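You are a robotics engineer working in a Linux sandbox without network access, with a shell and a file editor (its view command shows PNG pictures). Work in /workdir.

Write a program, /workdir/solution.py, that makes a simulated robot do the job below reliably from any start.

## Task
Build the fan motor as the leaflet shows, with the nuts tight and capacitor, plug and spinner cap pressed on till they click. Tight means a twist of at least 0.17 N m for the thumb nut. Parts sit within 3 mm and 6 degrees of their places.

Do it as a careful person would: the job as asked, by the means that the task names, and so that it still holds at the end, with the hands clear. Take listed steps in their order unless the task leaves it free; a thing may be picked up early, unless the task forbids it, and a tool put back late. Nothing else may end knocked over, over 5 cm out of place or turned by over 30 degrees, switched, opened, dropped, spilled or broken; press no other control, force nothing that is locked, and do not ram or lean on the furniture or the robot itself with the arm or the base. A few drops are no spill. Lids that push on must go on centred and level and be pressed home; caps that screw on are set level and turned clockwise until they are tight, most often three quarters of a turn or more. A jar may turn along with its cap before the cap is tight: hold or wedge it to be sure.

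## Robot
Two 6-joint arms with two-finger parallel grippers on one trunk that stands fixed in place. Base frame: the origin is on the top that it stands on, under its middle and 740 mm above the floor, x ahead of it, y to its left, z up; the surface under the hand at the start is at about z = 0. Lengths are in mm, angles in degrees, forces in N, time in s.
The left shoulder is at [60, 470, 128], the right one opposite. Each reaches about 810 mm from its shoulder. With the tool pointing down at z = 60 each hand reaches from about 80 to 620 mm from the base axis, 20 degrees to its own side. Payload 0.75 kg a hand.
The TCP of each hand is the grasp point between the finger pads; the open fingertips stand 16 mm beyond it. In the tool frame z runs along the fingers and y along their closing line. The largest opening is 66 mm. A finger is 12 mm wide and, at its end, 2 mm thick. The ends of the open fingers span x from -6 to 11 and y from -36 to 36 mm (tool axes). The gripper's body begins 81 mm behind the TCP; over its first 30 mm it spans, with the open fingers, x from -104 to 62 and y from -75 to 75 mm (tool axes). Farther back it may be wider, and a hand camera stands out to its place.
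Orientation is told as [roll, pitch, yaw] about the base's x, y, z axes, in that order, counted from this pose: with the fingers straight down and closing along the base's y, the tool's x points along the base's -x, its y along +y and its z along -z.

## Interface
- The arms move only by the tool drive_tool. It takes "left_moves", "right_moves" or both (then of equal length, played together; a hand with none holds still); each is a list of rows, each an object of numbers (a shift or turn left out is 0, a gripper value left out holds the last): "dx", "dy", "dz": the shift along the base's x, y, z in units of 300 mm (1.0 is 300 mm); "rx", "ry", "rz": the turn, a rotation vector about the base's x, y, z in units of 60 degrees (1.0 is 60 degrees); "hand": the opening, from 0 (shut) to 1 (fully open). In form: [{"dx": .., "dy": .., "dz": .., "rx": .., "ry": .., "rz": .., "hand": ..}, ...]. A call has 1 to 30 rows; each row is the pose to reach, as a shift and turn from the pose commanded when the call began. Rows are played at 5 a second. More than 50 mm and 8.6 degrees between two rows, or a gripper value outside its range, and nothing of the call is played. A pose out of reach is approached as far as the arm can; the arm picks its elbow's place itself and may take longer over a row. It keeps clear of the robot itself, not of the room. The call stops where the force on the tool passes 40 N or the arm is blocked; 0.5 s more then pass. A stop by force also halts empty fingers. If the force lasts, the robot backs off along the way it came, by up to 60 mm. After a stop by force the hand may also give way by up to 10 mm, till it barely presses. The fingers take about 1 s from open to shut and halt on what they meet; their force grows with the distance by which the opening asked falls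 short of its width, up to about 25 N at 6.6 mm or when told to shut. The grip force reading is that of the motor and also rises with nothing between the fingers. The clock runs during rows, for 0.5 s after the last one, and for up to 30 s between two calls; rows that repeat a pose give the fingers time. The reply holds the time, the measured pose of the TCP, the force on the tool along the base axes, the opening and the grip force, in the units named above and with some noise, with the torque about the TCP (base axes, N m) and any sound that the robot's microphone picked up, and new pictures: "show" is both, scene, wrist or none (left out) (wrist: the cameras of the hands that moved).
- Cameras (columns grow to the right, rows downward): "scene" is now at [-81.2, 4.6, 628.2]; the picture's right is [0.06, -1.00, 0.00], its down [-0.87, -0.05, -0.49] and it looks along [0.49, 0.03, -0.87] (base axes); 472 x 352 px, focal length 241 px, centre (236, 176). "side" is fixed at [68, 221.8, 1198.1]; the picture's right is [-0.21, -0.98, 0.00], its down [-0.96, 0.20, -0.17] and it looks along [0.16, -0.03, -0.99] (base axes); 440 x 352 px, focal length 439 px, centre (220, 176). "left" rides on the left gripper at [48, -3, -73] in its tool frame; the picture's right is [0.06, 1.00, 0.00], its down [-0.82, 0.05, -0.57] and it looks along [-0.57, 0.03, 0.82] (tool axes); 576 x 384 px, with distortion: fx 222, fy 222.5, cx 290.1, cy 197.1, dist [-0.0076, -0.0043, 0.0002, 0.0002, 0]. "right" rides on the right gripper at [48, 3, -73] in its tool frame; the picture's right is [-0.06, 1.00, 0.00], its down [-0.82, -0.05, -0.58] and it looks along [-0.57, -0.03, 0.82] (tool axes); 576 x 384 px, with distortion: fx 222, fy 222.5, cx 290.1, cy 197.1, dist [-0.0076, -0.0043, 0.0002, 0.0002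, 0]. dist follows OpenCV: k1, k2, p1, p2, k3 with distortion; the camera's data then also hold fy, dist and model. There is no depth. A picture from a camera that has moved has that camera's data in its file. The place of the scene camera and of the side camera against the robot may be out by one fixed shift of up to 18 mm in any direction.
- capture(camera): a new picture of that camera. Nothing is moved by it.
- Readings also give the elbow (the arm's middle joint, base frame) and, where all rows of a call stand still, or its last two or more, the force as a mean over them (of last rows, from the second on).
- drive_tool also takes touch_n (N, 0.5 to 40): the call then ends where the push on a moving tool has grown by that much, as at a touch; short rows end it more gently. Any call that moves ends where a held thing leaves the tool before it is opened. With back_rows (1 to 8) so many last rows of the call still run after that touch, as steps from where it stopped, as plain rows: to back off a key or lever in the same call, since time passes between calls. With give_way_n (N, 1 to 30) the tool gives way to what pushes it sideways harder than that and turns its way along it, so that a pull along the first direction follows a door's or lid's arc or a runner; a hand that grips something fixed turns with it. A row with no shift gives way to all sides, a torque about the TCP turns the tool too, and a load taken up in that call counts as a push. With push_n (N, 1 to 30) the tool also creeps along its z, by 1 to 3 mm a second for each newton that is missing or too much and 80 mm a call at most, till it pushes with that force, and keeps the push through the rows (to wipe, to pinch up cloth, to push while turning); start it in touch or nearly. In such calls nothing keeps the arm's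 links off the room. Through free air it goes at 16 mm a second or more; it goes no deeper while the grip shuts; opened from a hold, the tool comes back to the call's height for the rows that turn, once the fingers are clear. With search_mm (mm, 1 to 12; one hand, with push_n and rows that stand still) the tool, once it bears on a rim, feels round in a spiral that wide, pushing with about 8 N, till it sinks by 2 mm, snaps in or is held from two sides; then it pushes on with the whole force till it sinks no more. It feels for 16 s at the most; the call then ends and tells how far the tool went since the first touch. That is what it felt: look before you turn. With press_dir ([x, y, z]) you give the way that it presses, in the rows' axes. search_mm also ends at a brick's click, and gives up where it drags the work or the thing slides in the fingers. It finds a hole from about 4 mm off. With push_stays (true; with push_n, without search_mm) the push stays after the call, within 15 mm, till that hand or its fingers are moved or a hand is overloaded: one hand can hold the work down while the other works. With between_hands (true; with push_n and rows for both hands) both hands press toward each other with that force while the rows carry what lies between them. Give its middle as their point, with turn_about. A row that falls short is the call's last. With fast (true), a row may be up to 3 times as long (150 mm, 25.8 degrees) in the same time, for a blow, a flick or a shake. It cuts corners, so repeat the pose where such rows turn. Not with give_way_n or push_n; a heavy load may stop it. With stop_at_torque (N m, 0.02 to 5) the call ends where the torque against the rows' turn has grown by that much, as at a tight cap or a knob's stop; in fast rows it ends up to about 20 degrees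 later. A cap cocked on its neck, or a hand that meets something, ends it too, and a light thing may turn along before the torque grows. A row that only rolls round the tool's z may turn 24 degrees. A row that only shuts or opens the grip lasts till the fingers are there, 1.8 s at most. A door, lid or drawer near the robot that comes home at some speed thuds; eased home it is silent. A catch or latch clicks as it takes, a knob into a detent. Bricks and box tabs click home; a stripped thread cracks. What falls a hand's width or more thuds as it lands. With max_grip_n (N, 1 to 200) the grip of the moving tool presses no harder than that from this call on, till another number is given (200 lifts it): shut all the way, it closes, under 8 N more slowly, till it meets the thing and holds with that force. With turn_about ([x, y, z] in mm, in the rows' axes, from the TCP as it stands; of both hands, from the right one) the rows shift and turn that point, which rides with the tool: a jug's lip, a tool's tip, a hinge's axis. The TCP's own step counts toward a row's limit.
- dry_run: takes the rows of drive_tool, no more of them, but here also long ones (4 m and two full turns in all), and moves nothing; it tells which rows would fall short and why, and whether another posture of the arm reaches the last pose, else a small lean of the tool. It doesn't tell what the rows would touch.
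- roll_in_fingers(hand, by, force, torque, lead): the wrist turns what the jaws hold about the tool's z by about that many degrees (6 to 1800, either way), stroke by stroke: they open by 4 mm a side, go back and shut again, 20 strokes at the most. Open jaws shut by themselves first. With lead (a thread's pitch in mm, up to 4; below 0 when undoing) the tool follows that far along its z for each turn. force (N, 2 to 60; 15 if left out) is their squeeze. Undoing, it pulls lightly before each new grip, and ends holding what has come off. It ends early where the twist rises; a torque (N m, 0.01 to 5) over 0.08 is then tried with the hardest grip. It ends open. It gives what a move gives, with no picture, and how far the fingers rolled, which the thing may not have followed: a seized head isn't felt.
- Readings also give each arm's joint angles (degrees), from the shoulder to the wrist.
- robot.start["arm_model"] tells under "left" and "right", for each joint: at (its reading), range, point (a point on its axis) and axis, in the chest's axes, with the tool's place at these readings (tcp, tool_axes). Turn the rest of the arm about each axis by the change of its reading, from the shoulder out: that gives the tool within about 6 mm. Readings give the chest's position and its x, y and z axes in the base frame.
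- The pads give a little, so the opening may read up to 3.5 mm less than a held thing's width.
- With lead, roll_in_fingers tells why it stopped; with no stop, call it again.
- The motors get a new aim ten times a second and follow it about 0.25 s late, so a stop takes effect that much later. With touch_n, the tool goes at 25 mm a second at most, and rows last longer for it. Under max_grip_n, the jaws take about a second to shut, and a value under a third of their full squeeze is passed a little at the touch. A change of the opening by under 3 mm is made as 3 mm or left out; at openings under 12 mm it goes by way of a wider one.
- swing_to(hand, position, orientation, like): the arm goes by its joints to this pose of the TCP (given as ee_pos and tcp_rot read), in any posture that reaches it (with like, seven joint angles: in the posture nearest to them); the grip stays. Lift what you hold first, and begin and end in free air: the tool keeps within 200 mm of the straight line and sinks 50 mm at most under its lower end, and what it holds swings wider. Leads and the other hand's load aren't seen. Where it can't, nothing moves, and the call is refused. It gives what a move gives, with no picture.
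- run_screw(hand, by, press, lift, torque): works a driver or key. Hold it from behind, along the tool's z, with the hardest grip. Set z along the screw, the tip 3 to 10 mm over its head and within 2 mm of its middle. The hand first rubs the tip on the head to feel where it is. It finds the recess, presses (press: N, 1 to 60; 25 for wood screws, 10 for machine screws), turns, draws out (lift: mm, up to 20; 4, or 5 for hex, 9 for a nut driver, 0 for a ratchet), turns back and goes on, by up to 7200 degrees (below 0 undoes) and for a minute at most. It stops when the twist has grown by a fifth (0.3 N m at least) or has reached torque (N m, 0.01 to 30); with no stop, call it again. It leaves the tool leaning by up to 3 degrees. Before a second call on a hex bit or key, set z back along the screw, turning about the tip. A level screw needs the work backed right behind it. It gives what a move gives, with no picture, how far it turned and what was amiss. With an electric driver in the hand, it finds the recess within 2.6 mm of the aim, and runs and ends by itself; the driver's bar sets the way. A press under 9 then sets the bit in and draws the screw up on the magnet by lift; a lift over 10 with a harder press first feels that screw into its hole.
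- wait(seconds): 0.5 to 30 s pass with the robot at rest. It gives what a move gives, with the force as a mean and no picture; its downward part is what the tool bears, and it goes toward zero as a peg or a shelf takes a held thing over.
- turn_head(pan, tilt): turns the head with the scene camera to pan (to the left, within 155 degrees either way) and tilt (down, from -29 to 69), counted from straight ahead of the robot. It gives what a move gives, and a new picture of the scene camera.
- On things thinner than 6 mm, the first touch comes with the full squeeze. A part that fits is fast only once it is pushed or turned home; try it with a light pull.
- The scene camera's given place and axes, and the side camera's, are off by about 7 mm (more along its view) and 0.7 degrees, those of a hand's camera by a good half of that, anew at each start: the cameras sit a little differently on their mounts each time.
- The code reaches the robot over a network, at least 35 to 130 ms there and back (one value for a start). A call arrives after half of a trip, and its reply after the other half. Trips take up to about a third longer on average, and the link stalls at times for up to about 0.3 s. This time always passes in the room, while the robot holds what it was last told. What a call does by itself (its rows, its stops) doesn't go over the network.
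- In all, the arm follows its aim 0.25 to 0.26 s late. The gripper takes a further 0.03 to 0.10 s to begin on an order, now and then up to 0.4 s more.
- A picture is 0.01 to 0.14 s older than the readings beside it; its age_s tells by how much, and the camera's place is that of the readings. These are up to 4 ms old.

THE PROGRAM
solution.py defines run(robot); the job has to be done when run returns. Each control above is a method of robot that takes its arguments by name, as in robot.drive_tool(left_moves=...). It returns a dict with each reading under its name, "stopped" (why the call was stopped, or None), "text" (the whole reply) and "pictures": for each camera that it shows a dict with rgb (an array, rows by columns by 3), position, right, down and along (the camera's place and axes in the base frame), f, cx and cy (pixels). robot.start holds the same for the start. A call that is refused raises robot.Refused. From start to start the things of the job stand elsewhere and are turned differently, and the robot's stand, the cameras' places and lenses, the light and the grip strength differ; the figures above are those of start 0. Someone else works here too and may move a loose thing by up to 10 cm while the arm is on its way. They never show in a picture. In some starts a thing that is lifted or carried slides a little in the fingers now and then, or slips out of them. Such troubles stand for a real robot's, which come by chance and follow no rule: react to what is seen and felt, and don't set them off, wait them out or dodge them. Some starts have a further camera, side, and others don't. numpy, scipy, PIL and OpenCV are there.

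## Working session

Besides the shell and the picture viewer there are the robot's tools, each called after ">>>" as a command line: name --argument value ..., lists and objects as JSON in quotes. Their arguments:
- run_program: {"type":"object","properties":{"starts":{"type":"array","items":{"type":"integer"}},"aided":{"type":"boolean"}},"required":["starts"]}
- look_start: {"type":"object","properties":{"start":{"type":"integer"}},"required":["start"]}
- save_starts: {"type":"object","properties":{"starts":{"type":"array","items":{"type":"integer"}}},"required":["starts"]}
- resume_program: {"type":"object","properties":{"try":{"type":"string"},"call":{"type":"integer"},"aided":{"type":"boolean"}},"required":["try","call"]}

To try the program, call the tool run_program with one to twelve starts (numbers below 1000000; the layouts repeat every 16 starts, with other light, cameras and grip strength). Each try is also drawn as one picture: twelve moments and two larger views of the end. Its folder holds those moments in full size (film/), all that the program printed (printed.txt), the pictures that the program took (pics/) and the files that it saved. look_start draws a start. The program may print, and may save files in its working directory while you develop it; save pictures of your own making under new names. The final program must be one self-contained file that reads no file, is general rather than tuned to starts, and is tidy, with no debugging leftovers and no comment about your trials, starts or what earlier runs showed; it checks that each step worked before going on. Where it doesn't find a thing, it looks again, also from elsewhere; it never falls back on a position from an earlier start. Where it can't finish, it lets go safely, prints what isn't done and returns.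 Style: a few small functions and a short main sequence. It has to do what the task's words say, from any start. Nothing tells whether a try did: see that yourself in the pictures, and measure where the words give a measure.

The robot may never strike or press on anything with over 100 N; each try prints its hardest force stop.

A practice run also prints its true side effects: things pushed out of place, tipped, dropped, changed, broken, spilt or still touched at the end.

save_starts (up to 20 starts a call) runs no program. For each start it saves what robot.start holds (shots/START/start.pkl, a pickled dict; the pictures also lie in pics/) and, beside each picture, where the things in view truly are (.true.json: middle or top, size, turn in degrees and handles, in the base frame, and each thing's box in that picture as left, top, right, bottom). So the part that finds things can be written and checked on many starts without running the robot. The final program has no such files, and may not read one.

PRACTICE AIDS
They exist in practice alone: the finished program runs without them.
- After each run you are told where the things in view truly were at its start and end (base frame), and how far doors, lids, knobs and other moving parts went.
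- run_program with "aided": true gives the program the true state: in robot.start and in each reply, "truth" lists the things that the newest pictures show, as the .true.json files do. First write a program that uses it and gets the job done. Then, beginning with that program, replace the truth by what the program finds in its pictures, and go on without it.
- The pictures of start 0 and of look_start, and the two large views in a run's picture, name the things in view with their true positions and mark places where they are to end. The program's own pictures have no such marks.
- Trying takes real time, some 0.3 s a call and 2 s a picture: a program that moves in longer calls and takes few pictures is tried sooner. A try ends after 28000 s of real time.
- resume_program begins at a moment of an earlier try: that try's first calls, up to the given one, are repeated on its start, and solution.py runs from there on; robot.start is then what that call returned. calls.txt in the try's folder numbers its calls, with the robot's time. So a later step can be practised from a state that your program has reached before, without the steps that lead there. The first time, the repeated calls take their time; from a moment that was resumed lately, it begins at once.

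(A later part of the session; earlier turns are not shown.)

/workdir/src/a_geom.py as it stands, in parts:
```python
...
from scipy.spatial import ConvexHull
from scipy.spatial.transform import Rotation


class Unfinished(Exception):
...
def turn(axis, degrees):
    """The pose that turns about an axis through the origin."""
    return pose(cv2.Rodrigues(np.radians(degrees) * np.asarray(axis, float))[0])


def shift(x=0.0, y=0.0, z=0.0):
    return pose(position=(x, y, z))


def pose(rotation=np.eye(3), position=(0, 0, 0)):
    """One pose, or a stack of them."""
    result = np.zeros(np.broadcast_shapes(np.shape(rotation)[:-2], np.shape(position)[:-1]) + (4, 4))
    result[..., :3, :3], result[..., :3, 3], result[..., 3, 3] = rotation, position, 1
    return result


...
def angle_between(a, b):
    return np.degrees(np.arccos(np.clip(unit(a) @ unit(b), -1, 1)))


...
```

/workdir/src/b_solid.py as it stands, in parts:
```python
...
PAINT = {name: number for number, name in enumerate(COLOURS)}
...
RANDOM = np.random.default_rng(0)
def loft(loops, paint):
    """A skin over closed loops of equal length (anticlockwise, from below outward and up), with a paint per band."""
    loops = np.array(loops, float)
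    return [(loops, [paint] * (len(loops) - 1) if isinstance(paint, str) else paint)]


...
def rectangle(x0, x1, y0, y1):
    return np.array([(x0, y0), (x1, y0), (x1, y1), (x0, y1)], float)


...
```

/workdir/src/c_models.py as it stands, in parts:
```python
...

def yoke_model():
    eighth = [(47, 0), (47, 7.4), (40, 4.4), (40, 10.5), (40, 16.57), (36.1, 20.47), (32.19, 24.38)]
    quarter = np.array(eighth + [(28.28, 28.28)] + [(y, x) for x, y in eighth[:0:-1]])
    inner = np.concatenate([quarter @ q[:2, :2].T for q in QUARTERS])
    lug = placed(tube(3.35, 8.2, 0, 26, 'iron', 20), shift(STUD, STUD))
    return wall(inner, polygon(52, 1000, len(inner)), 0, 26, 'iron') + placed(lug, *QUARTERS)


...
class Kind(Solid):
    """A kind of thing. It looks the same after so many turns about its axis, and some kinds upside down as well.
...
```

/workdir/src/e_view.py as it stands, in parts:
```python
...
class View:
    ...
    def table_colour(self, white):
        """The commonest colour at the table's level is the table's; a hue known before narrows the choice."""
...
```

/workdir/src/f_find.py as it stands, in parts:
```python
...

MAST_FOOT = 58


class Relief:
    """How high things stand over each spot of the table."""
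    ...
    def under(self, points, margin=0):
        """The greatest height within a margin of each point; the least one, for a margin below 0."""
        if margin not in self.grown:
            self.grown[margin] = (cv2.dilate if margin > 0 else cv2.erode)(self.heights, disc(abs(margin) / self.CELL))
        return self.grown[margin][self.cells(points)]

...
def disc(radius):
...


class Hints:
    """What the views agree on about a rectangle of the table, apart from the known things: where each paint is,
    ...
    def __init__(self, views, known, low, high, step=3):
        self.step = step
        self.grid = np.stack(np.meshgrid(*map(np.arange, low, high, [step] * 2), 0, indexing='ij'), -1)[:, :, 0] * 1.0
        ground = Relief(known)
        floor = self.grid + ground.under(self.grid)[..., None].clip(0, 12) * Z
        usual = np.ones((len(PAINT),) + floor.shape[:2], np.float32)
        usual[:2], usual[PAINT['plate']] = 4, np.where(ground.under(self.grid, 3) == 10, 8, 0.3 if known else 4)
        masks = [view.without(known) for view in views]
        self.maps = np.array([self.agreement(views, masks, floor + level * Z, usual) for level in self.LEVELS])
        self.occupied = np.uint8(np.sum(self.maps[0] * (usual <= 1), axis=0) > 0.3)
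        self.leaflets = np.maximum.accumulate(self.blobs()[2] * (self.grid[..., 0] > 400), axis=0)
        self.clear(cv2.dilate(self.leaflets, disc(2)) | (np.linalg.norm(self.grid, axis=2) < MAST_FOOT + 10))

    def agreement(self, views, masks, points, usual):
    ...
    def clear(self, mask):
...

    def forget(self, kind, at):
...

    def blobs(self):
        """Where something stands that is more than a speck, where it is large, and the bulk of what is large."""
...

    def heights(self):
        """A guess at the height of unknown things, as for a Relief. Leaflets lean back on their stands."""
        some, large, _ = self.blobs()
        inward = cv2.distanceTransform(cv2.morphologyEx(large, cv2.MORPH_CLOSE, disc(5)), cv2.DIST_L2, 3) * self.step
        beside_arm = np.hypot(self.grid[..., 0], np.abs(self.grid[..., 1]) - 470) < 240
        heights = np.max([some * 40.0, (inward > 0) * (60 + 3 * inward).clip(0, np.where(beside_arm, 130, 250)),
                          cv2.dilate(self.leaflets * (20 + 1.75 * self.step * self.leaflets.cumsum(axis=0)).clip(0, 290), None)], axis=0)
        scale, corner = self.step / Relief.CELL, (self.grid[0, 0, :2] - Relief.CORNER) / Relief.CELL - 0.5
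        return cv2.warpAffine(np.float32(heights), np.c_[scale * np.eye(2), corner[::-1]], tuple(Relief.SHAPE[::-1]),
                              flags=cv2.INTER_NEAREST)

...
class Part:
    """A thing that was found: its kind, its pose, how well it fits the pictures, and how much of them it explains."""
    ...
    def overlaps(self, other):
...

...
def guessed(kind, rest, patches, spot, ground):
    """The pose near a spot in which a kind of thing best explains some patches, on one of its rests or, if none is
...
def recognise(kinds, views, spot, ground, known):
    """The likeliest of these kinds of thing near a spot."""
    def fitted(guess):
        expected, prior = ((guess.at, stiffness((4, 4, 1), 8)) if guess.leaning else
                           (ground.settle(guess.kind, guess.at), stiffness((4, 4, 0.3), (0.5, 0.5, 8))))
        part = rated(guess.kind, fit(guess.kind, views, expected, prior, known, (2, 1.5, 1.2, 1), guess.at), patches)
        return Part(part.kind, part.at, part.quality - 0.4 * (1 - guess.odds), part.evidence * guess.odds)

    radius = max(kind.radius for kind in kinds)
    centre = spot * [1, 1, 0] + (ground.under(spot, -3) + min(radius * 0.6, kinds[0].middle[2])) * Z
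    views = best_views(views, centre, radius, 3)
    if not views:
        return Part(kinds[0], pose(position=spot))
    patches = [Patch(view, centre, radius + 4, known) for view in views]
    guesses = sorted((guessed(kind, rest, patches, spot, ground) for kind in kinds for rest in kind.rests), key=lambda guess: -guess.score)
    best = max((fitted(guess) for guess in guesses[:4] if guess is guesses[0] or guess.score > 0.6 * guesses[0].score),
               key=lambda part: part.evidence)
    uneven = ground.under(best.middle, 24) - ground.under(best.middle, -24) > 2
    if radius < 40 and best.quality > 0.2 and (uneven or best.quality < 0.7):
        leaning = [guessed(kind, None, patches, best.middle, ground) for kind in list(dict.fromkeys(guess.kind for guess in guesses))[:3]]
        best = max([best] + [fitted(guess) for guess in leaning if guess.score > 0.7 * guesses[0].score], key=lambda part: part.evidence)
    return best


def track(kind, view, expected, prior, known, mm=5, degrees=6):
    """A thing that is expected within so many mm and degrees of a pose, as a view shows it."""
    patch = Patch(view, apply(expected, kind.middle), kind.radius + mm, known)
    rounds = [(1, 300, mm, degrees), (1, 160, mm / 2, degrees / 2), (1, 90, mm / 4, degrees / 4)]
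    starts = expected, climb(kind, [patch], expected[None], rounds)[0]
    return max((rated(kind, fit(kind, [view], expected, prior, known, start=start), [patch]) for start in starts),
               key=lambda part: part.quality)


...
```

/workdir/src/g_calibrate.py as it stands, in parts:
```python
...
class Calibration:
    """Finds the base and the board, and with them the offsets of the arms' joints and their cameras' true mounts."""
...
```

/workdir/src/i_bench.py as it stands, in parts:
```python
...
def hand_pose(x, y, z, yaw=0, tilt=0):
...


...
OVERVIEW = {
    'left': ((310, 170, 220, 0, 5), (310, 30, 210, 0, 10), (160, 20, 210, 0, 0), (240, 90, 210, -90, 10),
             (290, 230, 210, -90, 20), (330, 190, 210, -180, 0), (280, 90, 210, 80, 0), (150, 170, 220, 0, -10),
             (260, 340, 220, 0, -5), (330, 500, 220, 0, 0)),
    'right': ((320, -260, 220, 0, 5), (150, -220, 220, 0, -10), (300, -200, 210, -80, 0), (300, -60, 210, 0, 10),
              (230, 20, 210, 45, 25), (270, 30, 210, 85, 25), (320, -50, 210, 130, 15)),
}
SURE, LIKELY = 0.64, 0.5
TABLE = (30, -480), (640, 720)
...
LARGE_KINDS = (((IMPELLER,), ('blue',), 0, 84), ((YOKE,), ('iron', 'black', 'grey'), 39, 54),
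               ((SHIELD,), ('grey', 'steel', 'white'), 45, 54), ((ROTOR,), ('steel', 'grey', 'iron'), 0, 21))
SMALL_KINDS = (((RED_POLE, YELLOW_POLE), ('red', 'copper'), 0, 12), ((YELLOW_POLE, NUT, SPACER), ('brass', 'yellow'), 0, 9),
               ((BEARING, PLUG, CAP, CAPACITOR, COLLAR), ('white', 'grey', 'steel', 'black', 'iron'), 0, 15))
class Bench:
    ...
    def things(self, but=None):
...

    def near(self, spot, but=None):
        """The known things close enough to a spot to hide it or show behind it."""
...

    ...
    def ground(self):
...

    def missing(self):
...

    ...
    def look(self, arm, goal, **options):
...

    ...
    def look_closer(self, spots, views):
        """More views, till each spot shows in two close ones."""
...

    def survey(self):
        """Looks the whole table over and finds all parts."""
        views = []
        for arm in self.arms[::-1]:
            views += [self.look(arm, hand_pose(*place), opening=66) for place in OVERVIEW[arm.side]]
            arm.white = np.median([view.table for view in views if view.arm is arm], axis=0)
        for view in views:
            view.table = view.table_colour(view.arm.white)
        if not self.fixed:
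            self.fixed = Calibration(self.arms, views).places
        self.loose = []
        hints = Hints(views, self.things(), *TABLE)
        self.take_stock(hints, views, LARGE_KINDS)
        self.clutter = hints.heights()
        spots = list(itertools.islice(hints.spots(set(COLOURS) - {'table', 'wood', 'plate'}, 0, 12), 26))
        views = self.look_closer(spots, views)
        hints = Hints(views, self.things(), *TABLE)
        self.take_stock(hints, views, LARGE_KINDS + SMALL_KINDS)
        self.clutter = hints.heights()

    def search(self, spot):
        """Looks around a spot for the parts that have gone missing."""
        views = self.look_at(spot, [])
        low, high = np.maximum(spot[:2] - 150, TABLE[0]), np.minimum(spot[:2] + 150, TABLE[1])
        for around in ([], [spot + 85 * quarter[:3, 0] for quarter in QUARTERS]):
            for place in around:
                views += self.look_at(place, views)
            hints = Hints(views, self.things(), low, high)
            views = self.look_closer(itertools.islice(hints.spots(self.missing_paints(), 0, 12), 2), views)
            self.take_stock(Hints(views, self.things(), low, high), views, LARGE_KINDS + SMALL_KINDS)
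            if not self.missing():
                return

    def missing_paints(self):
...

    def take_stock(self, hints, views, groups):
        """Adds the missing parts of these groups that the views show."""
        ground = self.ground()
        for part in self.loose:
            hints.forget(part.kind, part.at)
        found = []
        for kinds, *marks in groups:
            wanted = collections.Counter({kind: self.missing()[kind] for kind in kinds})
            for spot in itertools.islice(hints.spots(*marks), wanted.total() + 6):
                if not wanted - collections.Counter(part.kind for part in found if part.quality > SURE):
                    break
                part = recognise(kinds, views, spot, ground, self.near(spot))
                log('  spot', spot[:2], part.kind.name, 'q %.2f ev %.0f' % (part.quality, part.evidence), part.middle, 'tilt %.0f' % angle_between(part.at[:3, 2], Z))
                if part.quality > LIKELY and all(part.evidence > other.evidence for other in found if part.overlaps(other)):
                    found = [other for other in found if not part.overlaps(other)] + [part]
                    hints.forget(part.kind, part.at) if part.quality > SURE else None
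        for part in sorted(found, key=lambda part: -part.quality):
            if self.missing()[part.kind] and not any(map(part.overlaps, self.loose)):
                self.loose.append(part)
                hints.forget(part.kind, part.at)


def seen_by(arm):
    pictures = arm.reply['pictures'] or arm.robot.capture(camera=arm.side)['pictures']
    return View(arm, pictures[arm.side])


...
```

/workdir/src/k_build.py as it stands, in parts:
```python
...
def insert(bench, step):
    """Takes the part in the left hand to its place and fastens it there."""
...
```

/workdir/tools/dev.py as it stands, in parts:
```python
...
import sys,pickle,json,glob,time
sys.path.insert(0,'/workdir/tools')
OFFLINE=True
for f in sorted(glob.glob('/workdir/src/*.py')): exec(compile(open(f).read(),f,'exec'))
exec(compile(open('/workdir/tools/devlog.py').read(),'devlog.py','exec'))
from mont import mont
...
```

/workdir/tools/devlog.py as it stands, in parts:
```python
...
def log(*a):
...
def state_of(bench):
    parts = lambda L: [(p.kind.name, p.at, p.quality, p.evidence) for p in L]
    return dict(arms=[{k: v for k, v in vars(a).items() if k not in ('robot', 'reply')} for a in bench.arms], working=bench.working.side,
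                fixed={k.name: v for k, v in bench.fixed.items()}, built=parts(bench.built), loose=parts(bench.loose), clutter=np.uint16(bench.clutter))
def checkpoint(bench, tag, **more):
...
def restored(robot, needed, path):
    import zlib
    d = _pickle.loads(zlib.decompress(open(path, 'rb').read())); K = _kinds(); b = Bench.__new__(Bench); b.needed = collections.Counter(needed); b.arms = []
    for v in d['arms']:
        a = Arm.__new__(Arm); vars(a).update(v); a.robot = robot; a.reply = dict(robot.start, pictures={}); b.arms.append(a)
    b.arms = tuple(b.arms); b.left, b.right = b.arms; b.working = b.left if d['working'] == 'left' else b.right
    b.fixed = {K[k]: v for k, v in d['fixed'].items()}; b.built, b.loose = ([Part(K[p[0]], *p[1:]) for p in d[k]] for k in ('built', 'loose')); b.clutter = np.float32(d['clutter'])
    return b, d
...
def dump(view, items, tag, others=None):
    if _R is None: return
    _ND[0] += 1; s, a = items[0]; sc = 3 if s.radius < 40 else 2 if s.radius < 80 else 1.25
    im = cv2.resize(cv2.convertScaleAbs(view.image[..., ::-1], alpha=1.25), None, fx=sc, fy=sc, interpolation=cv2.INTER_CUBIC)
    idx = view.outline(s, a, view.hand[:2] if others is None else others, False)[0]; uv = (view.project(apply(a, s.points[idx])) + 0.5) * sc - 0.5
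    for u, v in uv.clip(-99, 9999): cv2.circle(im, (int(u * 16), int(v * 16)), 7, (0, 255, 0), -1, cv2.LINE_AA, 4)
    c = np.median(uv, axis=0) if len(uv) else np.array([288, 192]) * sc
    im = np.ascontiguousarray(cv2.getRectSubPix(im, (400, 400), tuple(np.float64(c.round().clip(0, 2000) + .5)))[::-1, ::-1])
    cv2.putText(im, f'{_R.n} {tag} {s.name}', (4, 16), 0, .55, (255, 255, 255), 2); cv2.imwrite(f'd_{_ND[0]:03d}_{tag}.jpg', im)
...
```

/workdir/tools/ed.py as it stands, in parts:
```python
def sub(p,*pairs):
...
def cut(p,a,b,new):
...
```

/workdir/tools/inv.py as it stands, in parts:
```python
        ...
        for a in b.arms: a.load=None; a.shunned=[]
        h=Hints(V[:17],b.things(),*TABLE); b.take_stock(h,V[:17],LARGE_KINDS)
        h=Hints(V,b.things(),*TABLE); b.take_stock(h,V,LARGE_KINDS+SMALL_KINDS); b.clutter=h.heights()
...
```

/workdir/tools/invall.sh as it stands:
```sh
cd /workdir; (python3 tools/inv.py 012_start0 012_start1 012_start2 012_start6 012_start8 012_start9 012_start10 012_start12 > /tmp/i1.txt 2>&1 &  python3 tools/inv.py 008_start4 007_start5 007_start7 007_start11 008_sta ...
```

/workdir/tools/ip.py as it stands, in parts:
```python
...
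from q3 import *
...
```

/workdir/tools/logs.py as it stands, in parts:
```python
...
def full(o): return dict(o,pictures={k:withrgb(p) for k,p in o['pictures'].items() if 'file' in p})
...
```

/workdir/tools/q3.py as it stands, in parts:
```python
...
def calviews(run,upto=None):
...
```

```bash
cd /workdir; for r in 007_start5 007_start7 007_start11; do echo == $r; grep -n 'spot' /tmp/inv_$r.txt | grep -v 'impeller\|yoke\|shield\|rotor\|pole\|nut\|spacer' | sed 's/  */ /g; s/\[ /[/g' | head -13; done; grep -n 'spot' /tmp/inv_012_start10.txt | grep 'nut\|spacer\|yellow'| sed 's/  */ /g; s/\[ /[/g'; python3 tools/ip.py 007_start5:collar:212,105 007_start7:collar:228,172 007_start11:collar:179,202 012_start10:nut:172,-150 007_start11:spinner:251,154 008_start4:spinner:225,7 012_start0:spinner:364,-247 012_start2:capac:142,-202
```

```text
== 007_start5
28: spot [111. 135.] plug q 0.81 ev 128 [112.35 130.75 4.97] tilt 90
29: spot [273. -150.] spinner cap q 0.93 ev 140 [272.27 -148.62 23.35] tilt 0
30: spot [321. 81.] bearing q 1.00 ev 291 [320.76 79.3 15.74] tilt 0
31: spot [423. 162.] capacitor q 0.84 ev 236 [421. 169.24 6.8 ] tilt 90
32: spot [477. -273.] capacitor q 0.47 ev 68 [505.99 -269.62 16.06] tilt 163
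33: spot [477. -294.] capacitor q 0.46 ev 63 [488.58 -300.75 26.14] tilt 112
34: spot [477. -315.] capacitor q 0.50 ev 68 [499.37 -321.11 21.03] tilt 145
35: spot [516. -420.] capacitor q 0.51 ev 83 [506.47 -386.4 15.9 ] tilt 150
36: spot [477. -336.] capacitor q 0.52 ev 92 [500.75 -340.57 21.57] tilt 159
37: spot [300. 168.] plug q 0.25 ev -5 [302.65 167.14 42.39] tilt 0
38: spot [477. -357.] capacitor q 0.57 ev 101 [502.72 -339.27 20.02] tilt 166
39: spot [537. -423.] capacitor q 0.57 ev 119 [525.56 -388.82 19.22] tilt 94
== 007_start7
22: spot [105. 75.] plug q 1.05 ev 238 [101.95 72.55 5.94] tilt 90
23: spot [474. -297.] spinner cap q 1.17 ev 211 [474.61 -296.27 11.6 ] tilt 0
24: spot [183. 153.] bearing q 0.94 ev 251 [182.78 151.72 3.99] tilt 0
25: spot [231. -195.] bearing q 0.90 ev 209 [231.12 -195.56 14.85] tilt 1
26: spot [306. -15.] capacitor q 0.79 ev 202 [308.96 -12.75 19.3 ] tilt 90
27: spot [477. -390.] plug q 0.48 ev 44 [510.61 -374.07 5.48] tilt 103
28: spot [477. -423.] plug q 0.70 ev 94 [502.54 -435.77 12.47] tilt 74
29: spot [312. -375.] capacitor q 0.46 ev 56 [318.2 -388.59 7.32] tilt 90
30: spot [477. 282.] plug q 0.74 ev 110 [500.65 283.76 12.27] tilt 90
31: spot [474. 198.] spinner cap q 0.89 ev 119 [492.68 190.86 19.1 ] tilt 52
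32: spot [474. 222.] spinner cap q 0.73 ev 85 [499.97 233.82 16.15] tilt 66
33: spot [315. -396.] capacitor q 0.48 ev 70 [318.1 -388.36 7.36] tilt 90
== 007_start11
30: spot [450. -321.] plug q 0.91 ev 166 [446.16 -322.07 5.56] tilt 90
31: spot [384. -264.] bearing q 1.01 ev 290 [383.36 -263.14 3.41] tilt 0
32: spot [345. -180.] bearing q 0.88 ev 210 [345.11 -179.56 14.74] tilt 0
33: spot [372. 42.] capacitor q 0.83 ev 230 [373.33 45.98 19.34] tilt 90
34: spot [252. 156.] spinner cap q 0.87 ev 117 [251.32 154.31 11.35] tilt 180
35: spot [540. -6.] plug q 0.68 ev 64 [563.87 2.18 12.31] tilt 103
36: spot [531. 348.] plug q 0.61 ev 82 [563.27 356.37 15.19] tilt 79
37: spot [537. 231.] capacitor q 0.48 ev 54 [565.95 243.69 15.06] tilt 180
38: spot [531. -318.] spinner cap q 0.72 ev 79 [556.17 -302.22 15.11] tilt 71
39: spot [537. 210.] spinner cap q 0.61 ev 52 [567.16 197.99 18.7 ] tilt 47
40: spot [537. 252.] capacitor q 0.50 ev 70 [570.11 255.34 25.75] tilt 141
41: spot [537. 189.] plug q 0.58 ev 61 [557.05 194.41 11.7 ] tilt 88
15: spot [453. -81.] yellow pole q 0.54 ev 97 [445.72 -87.62 24.79] tilt 0
16: spot [534. -276.] yellow pole q 0.74 ev 144 [534.5 -273.82 24.22] tilt 0
18: spot [501. -276.] yellow pole q 0.65 ev 122 [535.16 -273.94 23.93] tilt 1
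19: spot [369. -216.] thumb nut q 0.97 ev 118 [368.71 -215.76 18.37] tilt 0
20: spot [336. -150.] thumb nut q 0.93 ev 108 [336.41 -150.38 18.16] tilt 0
21: spot [201. 123.] thumb nut q 0.79 ev 81 [202.32 123.1 7.07] tilt 0
22: spot [168. -153.] thumb nut q 0.59 ev 38 [168.24 -152.67 11.16] tilt 90
23: spot [282. -177.] spacer q 0.88 ev 90 [282.76 -177.69 18.86] tilt 0
24: spot [444. -96.] yellow pole q 0.58 ev 103 [447.3 -87.75 24.63] tilt 0
25: spot [453. -84.] yellow pole q 0.56 ev 107 [445.83 -87.52 24.75] tilt 0
26: spot [165. -138.] spacer q 0.58 ev 39 [168.24 -152.06 9.04] tilt 34
27: spot [390. -219.] thumb nut q 0.87 ev 97 [368.87 -216.97 18.67] tilt 0
28: spot [168. -168.] spacer q 0.54 ev 35 [167.97 -152.43 10.01] tilt 26
29: spot [444. -111.] yellow pole q 0.58 ev 109 [445.75 -87.53 24.72] tilt 0
30: spot [507. -279.] yellow pole q 0.69 ev 136 [534.62 -273.91 24.2 ] tilt 0
31: spot [462. -96.] yellow pole q 0.65 ev 130 [447.44 -87.81 24.73] tilt 0
007_start5:collar:212,105 drive collar q 0.65 [212.7  108.3   10.89] tilt 90 [[0.38, 0.12, 0.16, 700.47], [0.39, 0.12, 0.15, 679.84]]
    [(45, 'left', 217), (49, 'left', 200), (47, 'left', 179)]
007_start7:collar:228,172 drive collar q 0.71 [224.93 170.82  10.49] tilt 90 [[0.42, 0.06, 0.23, 761.85], [0.42, 0.05, 0.24, 752.51]]
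    [(41, 'left', 238), (31, 'left', 164), (32, 'left', 140)]
007_start11:collar:179,202 drive collar q 0.96 [182.41 203.39   5.02] tilt 0 [[0.56, 0.13, 0.26, 954.88]]
    [(42, 'left', 295), (33, 'left', 181), (34, 'left', 173)]
012_start10:nut:172,-150 thumb nut q 0.66 [ 167.82 -152.42   11.35] tilt 90 [[0.35, 0.07, 0.24, 747.25], [0.2, -0.02, 0.24, 722.84], [0.34, 0.05, 0.26, 736.1]]
    [(63, 'right', 227), (56, 'left', 171), (55, 'left', 169)]
007_start11:spinner:251,154 spinner cap q 0.88 [251.31 154.3   11.34] tilt 180 [[0.62, 0.16, 0.19, 894.49], [0.39, 0.04, 0.17, 813.01]]
    [(38, 'left', 226), (33, 'left', 213), (34, 'left', 182)]
008_start4:spinner:225,7 spinner cap q 0.58 [224.73   6.69  23.11] tilt 0 [[0.43, 0.05, 0.11, 819.47], [0.42, 0.06, 0.07, 817.89]]
    [(59, 'left', 198), (44, 'left', 144), (43, 'left', 142)]
012_start0:spinner:364,-247 spinner cap q 0.91 [ 363.74 -246.73   24.53] tilt 8 [[0.35, 0.04, 0.31, 767.69], [0.42, 0.07, 0.34, 761.66], [0.29, 0.01, 0.31, 836.84], [0.51, 0.09, 0.35, 765.62]]
    [(59, 'right', 214), (60, 'right', 188), (66, 'right', 180)]
012_start2:capac:142,-202 capacitor q 0.84 [ 142.37 -200.69   14.53] tilt 87 [[0.26, 0.07, 0.19, 1294.59], [0.24, 0.06, 0.16, 1049.65], [0.46, 0.18, 0.24, 1197.41]]
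    [(42, 'right', 260), (58, 'right', 171), (56, 'right', 166)]
```

View /workdir/view/a.png

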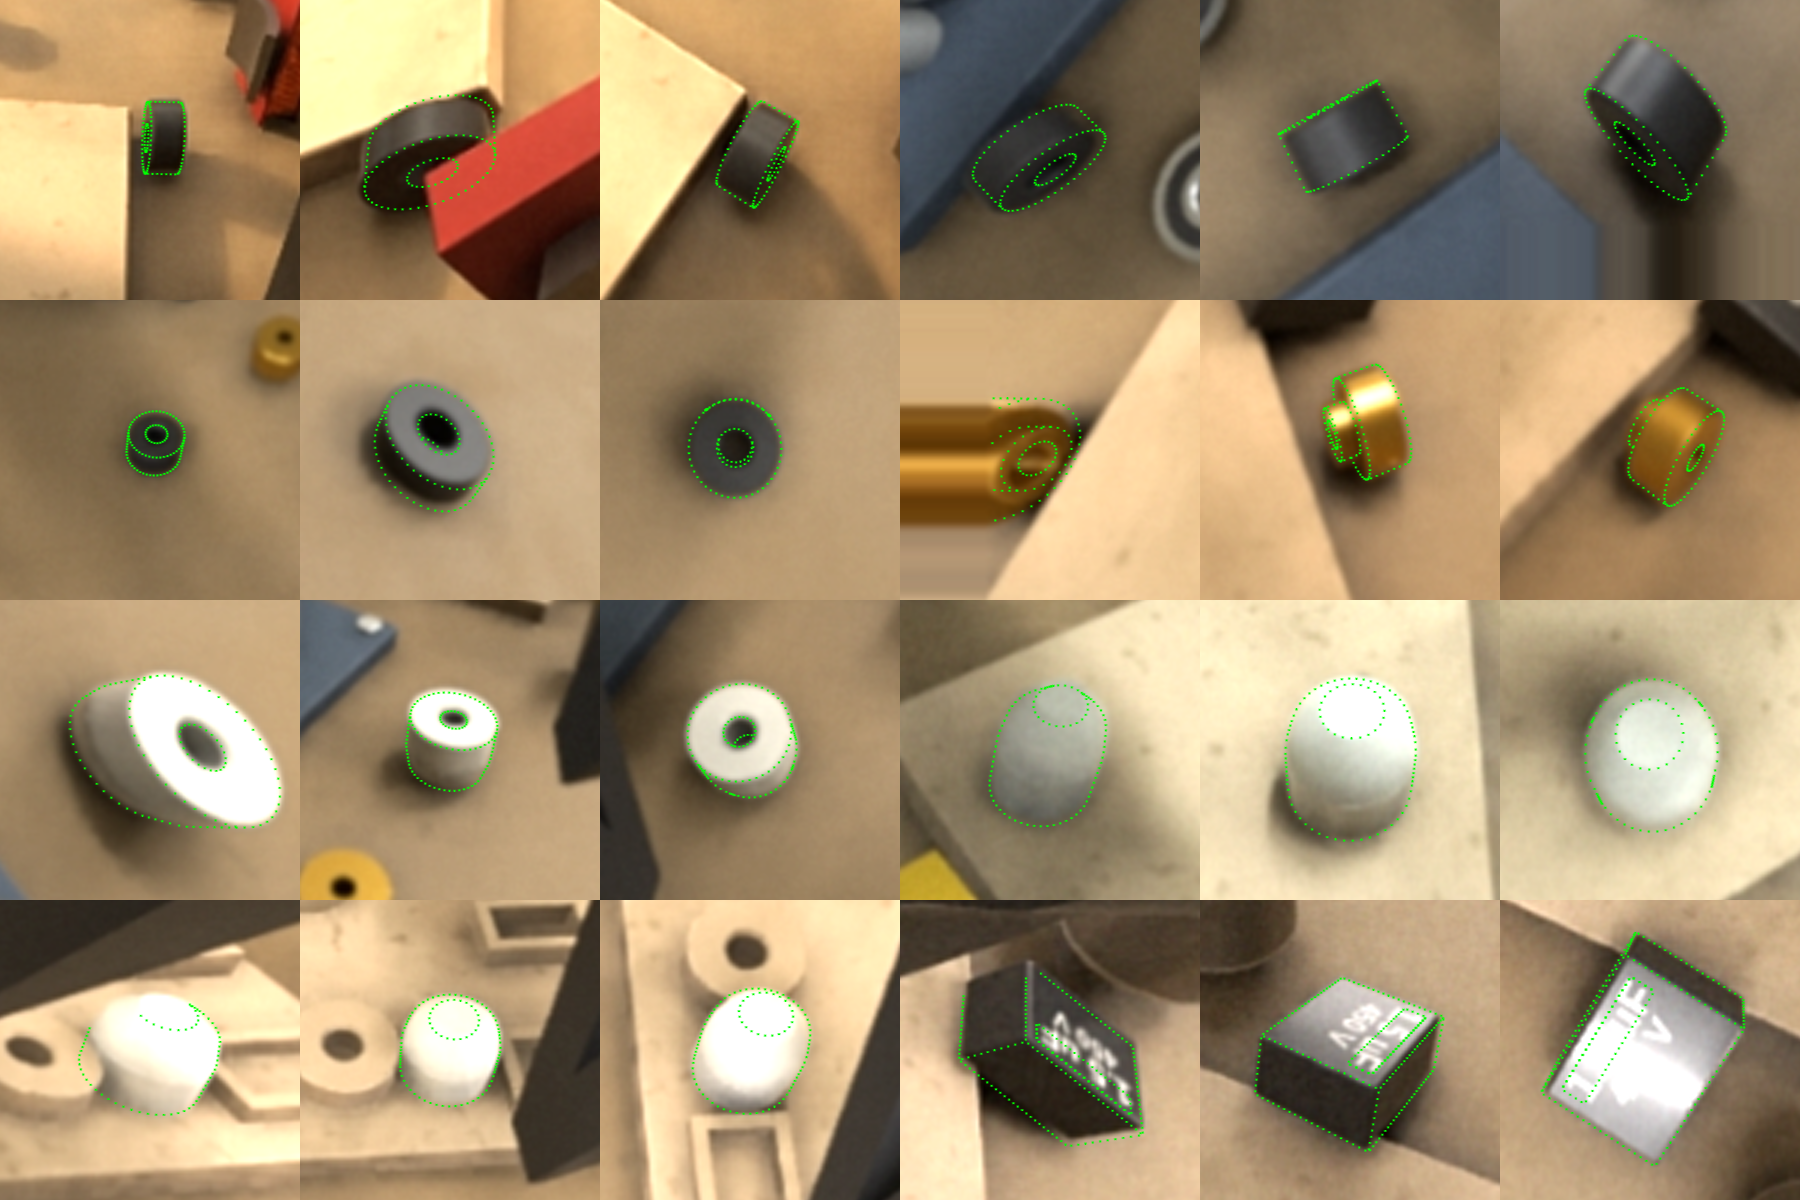

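```bash
cd /workdir; cat > /tmp/e.py <<'E'
import sys; sys.path.insert(0,'/workdir/tools')
from ed import *
sub('src/f_find.py',('''        self.leaflets = np.maximum.accumulate(self.blobs()[2] * (self.grid[..., 0] > 400), axis=0)
        self.clear(cv2.dilate(self.leaflets, disc(2)) | (np.linalg.norm(self.grid, axis=2) < MAST_FOOT + 10))
''','''        self.clear(np.linalg.norm(self.grid, axis=2) < 68)
'''),("MAST_FOOT = 58\n\n\n",""),
('''        """A guess at the height of unknown things, as for a Relief. Leaflets lean back on their stands."""''','''        """A guess at the height of unknown things, as for a Relief."""'''),
('''        heights = np.max([some * 40.0, (inward > 0) * (60 + 3 * inward).clip(0, np.where(beside_arm, 130, 250)),
                          cv2.dilate(self.leaflets * (20 + 1.75 * self.step * self.leaflets.cumsum(axis=0)).clip(0, 290), None)], axis=0)
''','''        heights = np.maximum(some * 40.0, (inward > 0) * (60 + 3 * inward).clip(0, np.where(beside_arm, 130, 280)))
'''),
("    def heights(self):",'''    def leaflets(self):
        """The leaflets on their stands at the far side of the table, each with its pose."""
        count, labels = cv2.connectedComponents(np.maximum.accumulate(self.blobs()[2] * (self.grid[..., 0] > 400), axis=0))
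        for label in range(1, count):
            rows, columns = (labels == label).argmax(axis=0), np.flatnonzero((labels == label).any(axis=0))
            x, y, _ = self.grid[rows[columns], columns].T
            slope, front = theilslopes(x, y, method='joint')[:2] if len(x) > 20 else (0, x.min())
            y = y[np.abs(x - front - slope * y) < 20]
            middle = (y.min() + y.max()) / 2
            yield (Kind('leaflet', leaflet_model(np.ptp(y) / 2 + 6), spacing=50),
                   shift(front + slope * middle - 5, middle) @ turn(Z, -np.degrees(slope)))

    def heights(self):'''))
sub('src/a_geom.py',("from scipy.spatial.transform import Rotation\n","from scipy.spatial.transform import Rotation\nfrom scipy.stats import theilslopes\n"))
sub('src/c_models.py',("def yoke_model():",'''def leaflet_model(half_width):
    """A sheet that leans back by 30 degrees on its stand, with its lower edge along y."""
    return loft([np.c_[rectangle(max(z - 12, 0) * 0.577, 170, -half_width, half_width), np.full(4, z)]
                 for z in np.arange(0, 290, 12)] + [np.tile([170, 0, 288], (4, 1))], 'white')


def yoke_model():'''))
cut('src/f_find.py',"    best = max((fitted(guess) for guess in guesses[:4]","def track(",'''    parts = [fitted(guess) for guess in guesses[:4] if guess.score > 0.6 * guesses[0].score]
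    best = max(parts, key=lambda part: part.evidence, default=None)
    if radius < 40 and best and (0.2 < best.quality < 0.7 or ground.under(best.middle, 24) - ground.under(best.middle, -24) > 2):
        leaning = [guessed(kind, None, patches, best.middle, ground) for kind in list(dict.fromkeys(guess.kind for guess in guesses))[:3]]
        parts += [fitted(guess) for guess in leaning if guess.score > 0.7 * guesses[0].score]
    return sorted(parts, key=lambda part: -part.evidence)


''')
sub('src/f_find.py',('''        return Part(kinds[0], pose(position=spot))''','''        return []'''),('"""The likeliest of these kinds of thing near a spot."""','"""What the thing near a spot may be, among these kinds; the likeliest first."""'))
cut('src/i_bench.py',"        found = []\n        for kinds","\n\ndef seen_by",'''        found = []
        for kinds, *marks in groups:
            wanted = collections.Counter({kind: self.missing()[kind] for kind in kinds})
            for spot in itertools.islice(hints.spots(*marks), wanted.total() + 6):
                if not +wanted:
                    break
                parts = [part for part in recognise(kinds, views, spot, ground, self.near(spot)) if part.quality > LIKELY]
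                log('  spot', spot[:2], *[f'{p.kind.name} q {p.quality:.2f} ev {p.evidence:.0f} {p.middle.round()} t{angle_between(p.at[:3, 2], Z):.0f};' for p in parts[:2]])
                if parts and (parts[0].quality > SURE + 0.05 or any(map(parts[0].overlaps, found))):
                    hints.forget(parts[0].kind, parts[0].at)
                    wanted[parts[0].kind] -= parts[0].quality > SURE
                found += parts
        found = [part for part in found if all(part.evidence > 0.75 * other.evidence for other in found if part.overlaps(other))]
        for part in sorted(found, key=lambda part: -part.quality - np.log(abs(part.evidence))):
            if self.missing()[part.kind] and not any(map(part.overlaps, self.loose)):
                self.loose.append(part)
                hints.forget(part.kind, part.at)
''')
sub('src/i_bench.py',("SURE, LIKELY = 0.64, 0.5","SURE, LIKELY = 0.6, 0.48"))
cut('src/i_bench.py',"    def survey(self):","    def search(",'''    def overview(self):
        """Views of the whole table, from a little elsewhere each time."""
        views, aside = [], shift(*RANDOM.uniform(-20, 20, 2) * bool(self.fixed), 30 * bool(self.built))
        for arm in sorted(self.arms, key=lambda arm: arm.sign):
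            views += [self.look(arm, aside @ hand_pose(*place), opening=66) for place in OVERVIEW[arm.side]]
            arm.white = np.median([view.table for view in views if view.arm is arm], axis=0)
        for view in views:
            view.table = view.table_colour(view.arm.white)
        return views

    def survey(self):
        """Looks the whole table over for the parts that are missing or in doubt."""
        views = self.overview()
        if not self.fixed:
            self.fixed = Calibration(self.arms, views).places
            self.fixed.update(Hints(views, self.things(), (340, -480), TABLE[1], 4).leaflets())
        self.loose = [part for part in self.loose if part.quality > SURE]
        hints = Hints(views, self.things(), *TABLE)
        self.take_stock(hints, views, LARGE_KINDS)
        self.clutter = hints.heights()
        spots = itertools.islice(hints.spots(self.missing_paints(), 0, 12), self.missing().total() + 6)
        views = self.look_closer(spots, views)
        hints = Hints(views, self.things(), *TABLE)
        self.take_stock(hints, views, LARGE_KINDS + SMALL_KINDS)
        self.clutter = hints.heights()

''')
sub('tools/inv.py',("        h=Hints(V[:17],b.things(),*TABLE); b.take","        b.fixed.update(Hints(V[:17],b.things(),(340,-480),TABLE[1],4).leaflets()); print(*[(at[:2,3].round(),k.corners[:,1].max().round()) for k,at in list(b.fixed.items())[2:]],end=' ')\n        h=Hints(V[:17],b.things(),*TABLE); b.take"))
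sub('tools/devlog.py',("fixed={k.name: v for k, v in bench.fixed.items()}","fixed={k.name if k.name != 'leaflet' else float(k.corners[:, 1].max()) + 1e-3 * n: v for n, (k, v) in enumerate(bench.fixed.items())}"),
("b.fixed = {K[k]: v for k, v in d['fixed'].items()};","b.bumps = 0; b.fixed = {K[k] if k in K else Kind('leaflet', leaflet_model(k), spacing=50): v for k, v in d['fixed'].items()};"))
E
python3 /tmp/e.py; bash tools/invall.sh 2>&1 | sed 's/array(//g; s/np.float64//g; s/  */ /g'
```

```text
([399., 494.]), (40.0)) ([431., 564.]), (34.0)) ([491., 102.]), (216.0)) ([ 517., -394.]), (56.0)) 012_start0 30s n=17 minq=0.65 MISS red pole [172 -84 26] t0; MISS impeller [407 558 13] t0 || capacitor [ 138 -158 5] t91 q1.02; plug [ 232 -284 10] t126 q1.09; spinner c [ 365 -246 23] t0 q0.84
([504., 96.]), (186.0)) ([399., 504.]), (38.0)) ([ 503., -410.]), (76.0)) 012_start1 26s n=18 minq=0.64 MISS impeller [341 508 13] t0 || capacitor [ 393 -300 7] t90 q0.92; plug [142 63 5] t90 q1.01; spinner c [ 297 -242 22] t0 q0.87
([439., 90.]), (216.0)) ([ 447., -448.]), (38.0)) 012_start2 24s n=18 minq=0.63 MISS red pole [138 231 14] t90 || spinner c [ 443 -173 12] t0 q1.23; plug [370 0 5] t90 q1.09; capacitor [ 143 -201 14] t88 q0.81
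([469., 184.]), (214.0)) ([399., 542.]), (40.0)) ([ 545., -396.]), (54.0)) 012_start6 27s n=17 minq=0.56 MISS red pole [ 501 -124 26] t0; MISS impeller [357 550 13] t0 || plug [226 21 6] t90 q1.08; capacitor [ 226 -191 18] t90 q0.88; spinner c [140 95 12] t0 q1.06
([ 399., -448.]), (38.0)) ([ 547., -340.]), (58.0)) ([547., 170.]), (212.0)) 012_start8 21s n=19 minq=0.69 || capacitor [ 486 -241 8] t90 q0.93; spinner c [ 274 -214 23] t0 q1.05; plug [414 -99 17] t90 q0.93
([492., 164.]), (214.0)) ([ 523., -396.]), (54.0)) 012_start9 26s n=19 minq=0.69 || capacitor [ 203 -171 20] t90 q0.98; spinner c [260 25 13] t90 q1.17; plug [385 83 15] t90 q1.05
([ 490., -402.]), (56.0)) ([495., 132.]), (218.0)) 012_start10 30s n=19 minq=0.60 MISS yellow pole [ 459 -270 26] t0 || plug [ 549 -132 5] t90 q0.96; spinner c [ 221 -272 16] t30 q1.04; capacitor [ 164 -204 13] t89 q0.79; yellow po [ 535 -274 24] t0 q0.70
([491., 92.]), (186.0)) ([399., 454.]), (40.0)) ([ 491., -414.]), (72.0)) 012_start12 26s n=18 minq=0.69 MISS impeller [411 524 13] t0 || plug [210 105 5] t90 q0.95; capacitor [474 42 8] t90 q0.73; spinner c [ 279 -208 23] t0 q0.85
([ 494., -354.]), (72.0)) ([491., 152.]), (218.0)) 008_start4 39s n=19 minq=0.50 MISS red pole [ 476 -192 26] t0 || capacitor [ 254 -191 19] t91 q0.98; plug [ 111 -118 6] t90 q0.98; red pole [ 458 -174 15] t89 q0.50; spinner c [225 7 23] t0 q0.60
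([473., 304.]), (218.0)) ([ 489., -318.]), (84.0)) ([ 495., -460.]), (26.0)) 007_start5 33s n=19 minq=0.51 || spinner c [ 272 -149 23] t0 q0.94; plug [112 131 5] t90 q0.81; drive col [213 108 11] t90 q0.51
([399., 564.]), (38.0)) ([486., 138.]), (216.0)) ([ 527., -386.]), (48.0)) 007_start7 30s n=17 minq=0.65 MISS red pole [ 176 -234 26] t0; MISS impeller [351 557 13] t0 || plug [102 73 6] t90 q1.04; spinner c [ 475 -296 12] t0 q1.16; capacitor [309 -12 19] t90 q0.77
([ 547., -344.]), (62.0)) ([399., 528.]), (38.0)) ([552., 172.]), (214.0)) 007_start11 27s n=18 minq=0.60 MISS impeller [381 532 13] t0 || capacitor [374 46 19] t90 q0.86; plug [ 446 -322 6] t90 q0.91; spinner c [251 154 11] t180 q0.87
([503., 102.]), (208.0)) ([399., 488.]), (42.0)) ([ 523., -396.]), (54.0)) 008_start13 23s n=18 minq=0.65 MISS impeller [480 534 13] t0 || capacitor [ 175 -252 7] t90 q0.91; plug [452 41 5] t90 q1.05; spinner c [282 36 16] t28 q0.91
([399., 696.]), (26.0)) ([531., 36.]), (218.0)) 007_start14 23s n=19 minq=0.65 || plug [ 354 -283 17] t90 q1.06; spinner c [ 319 -351 11] t0 q1.11; spacer [187 57 7] t0 q0.76
numpy/_core/fromnumeric.py:3860: RuntimeWarning: Mean of empty slice.
 return _methods._mean(a, axis=axis, dtype=dtype,
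numpy/_core/_methods.py:136: RuntimeWarning: invalid value encountered in divide
 ret = um.true_divide(
([483., 224.]), (214.0)) ([ 491., -356.]), (130.0)) 007_start15 27s n=19 minq=0.62 || capacitor [223 53 19] t90 q0.92; plug [215 2 17] t90 q1.04; spinner c [355 164 22] t0 q0.97
([ 515., -394.]), (52.0)) ([492., 164.]), (214.0)) 011_start9 30s n=19 minq=0.52 || spinner c [259 25 13] t90 q1.22; plug [385 84 15] t90 q1.06; capacitor [ 281 -477 15] t1 q0.52
```

```bash
cd /workdir; cat > /tmp/lm.py <<'E'
import sys; sys.path.insert(0,'/workdir/tools')
from q3 import *
ims=[]
for run in ('012_start0','012_start1','012_start12','007_start5','007_start7','007_start14','012_start8','012_start2'):
    L,b,V=calviews(run); h=Hints(V[:17],list(b.fixed.items()),(340,-800),(640,720),4)
    w=h.maps[0,[PAINT[n] for n in ('white','grey','steel')]].sum(0); o=h.maps[0,2:].sum(0); t=h.maps[0,:2].sum(0)
    ims.append(cv2.resize(np.uint8(np.dstack([w,o,t]).clip(0,1)[::-1,::-1]*255),None,fx=2.2,fy=2.2,interpolation=cv2.INTER_NEAREST))
cv2.imwrite('/workdir/view/a.png',np.hstack([np.vstack(ims[:4]),np.vstack(ims[4:])]))
E
python3 /tmp/lm.py
```

```text
(no output)
```

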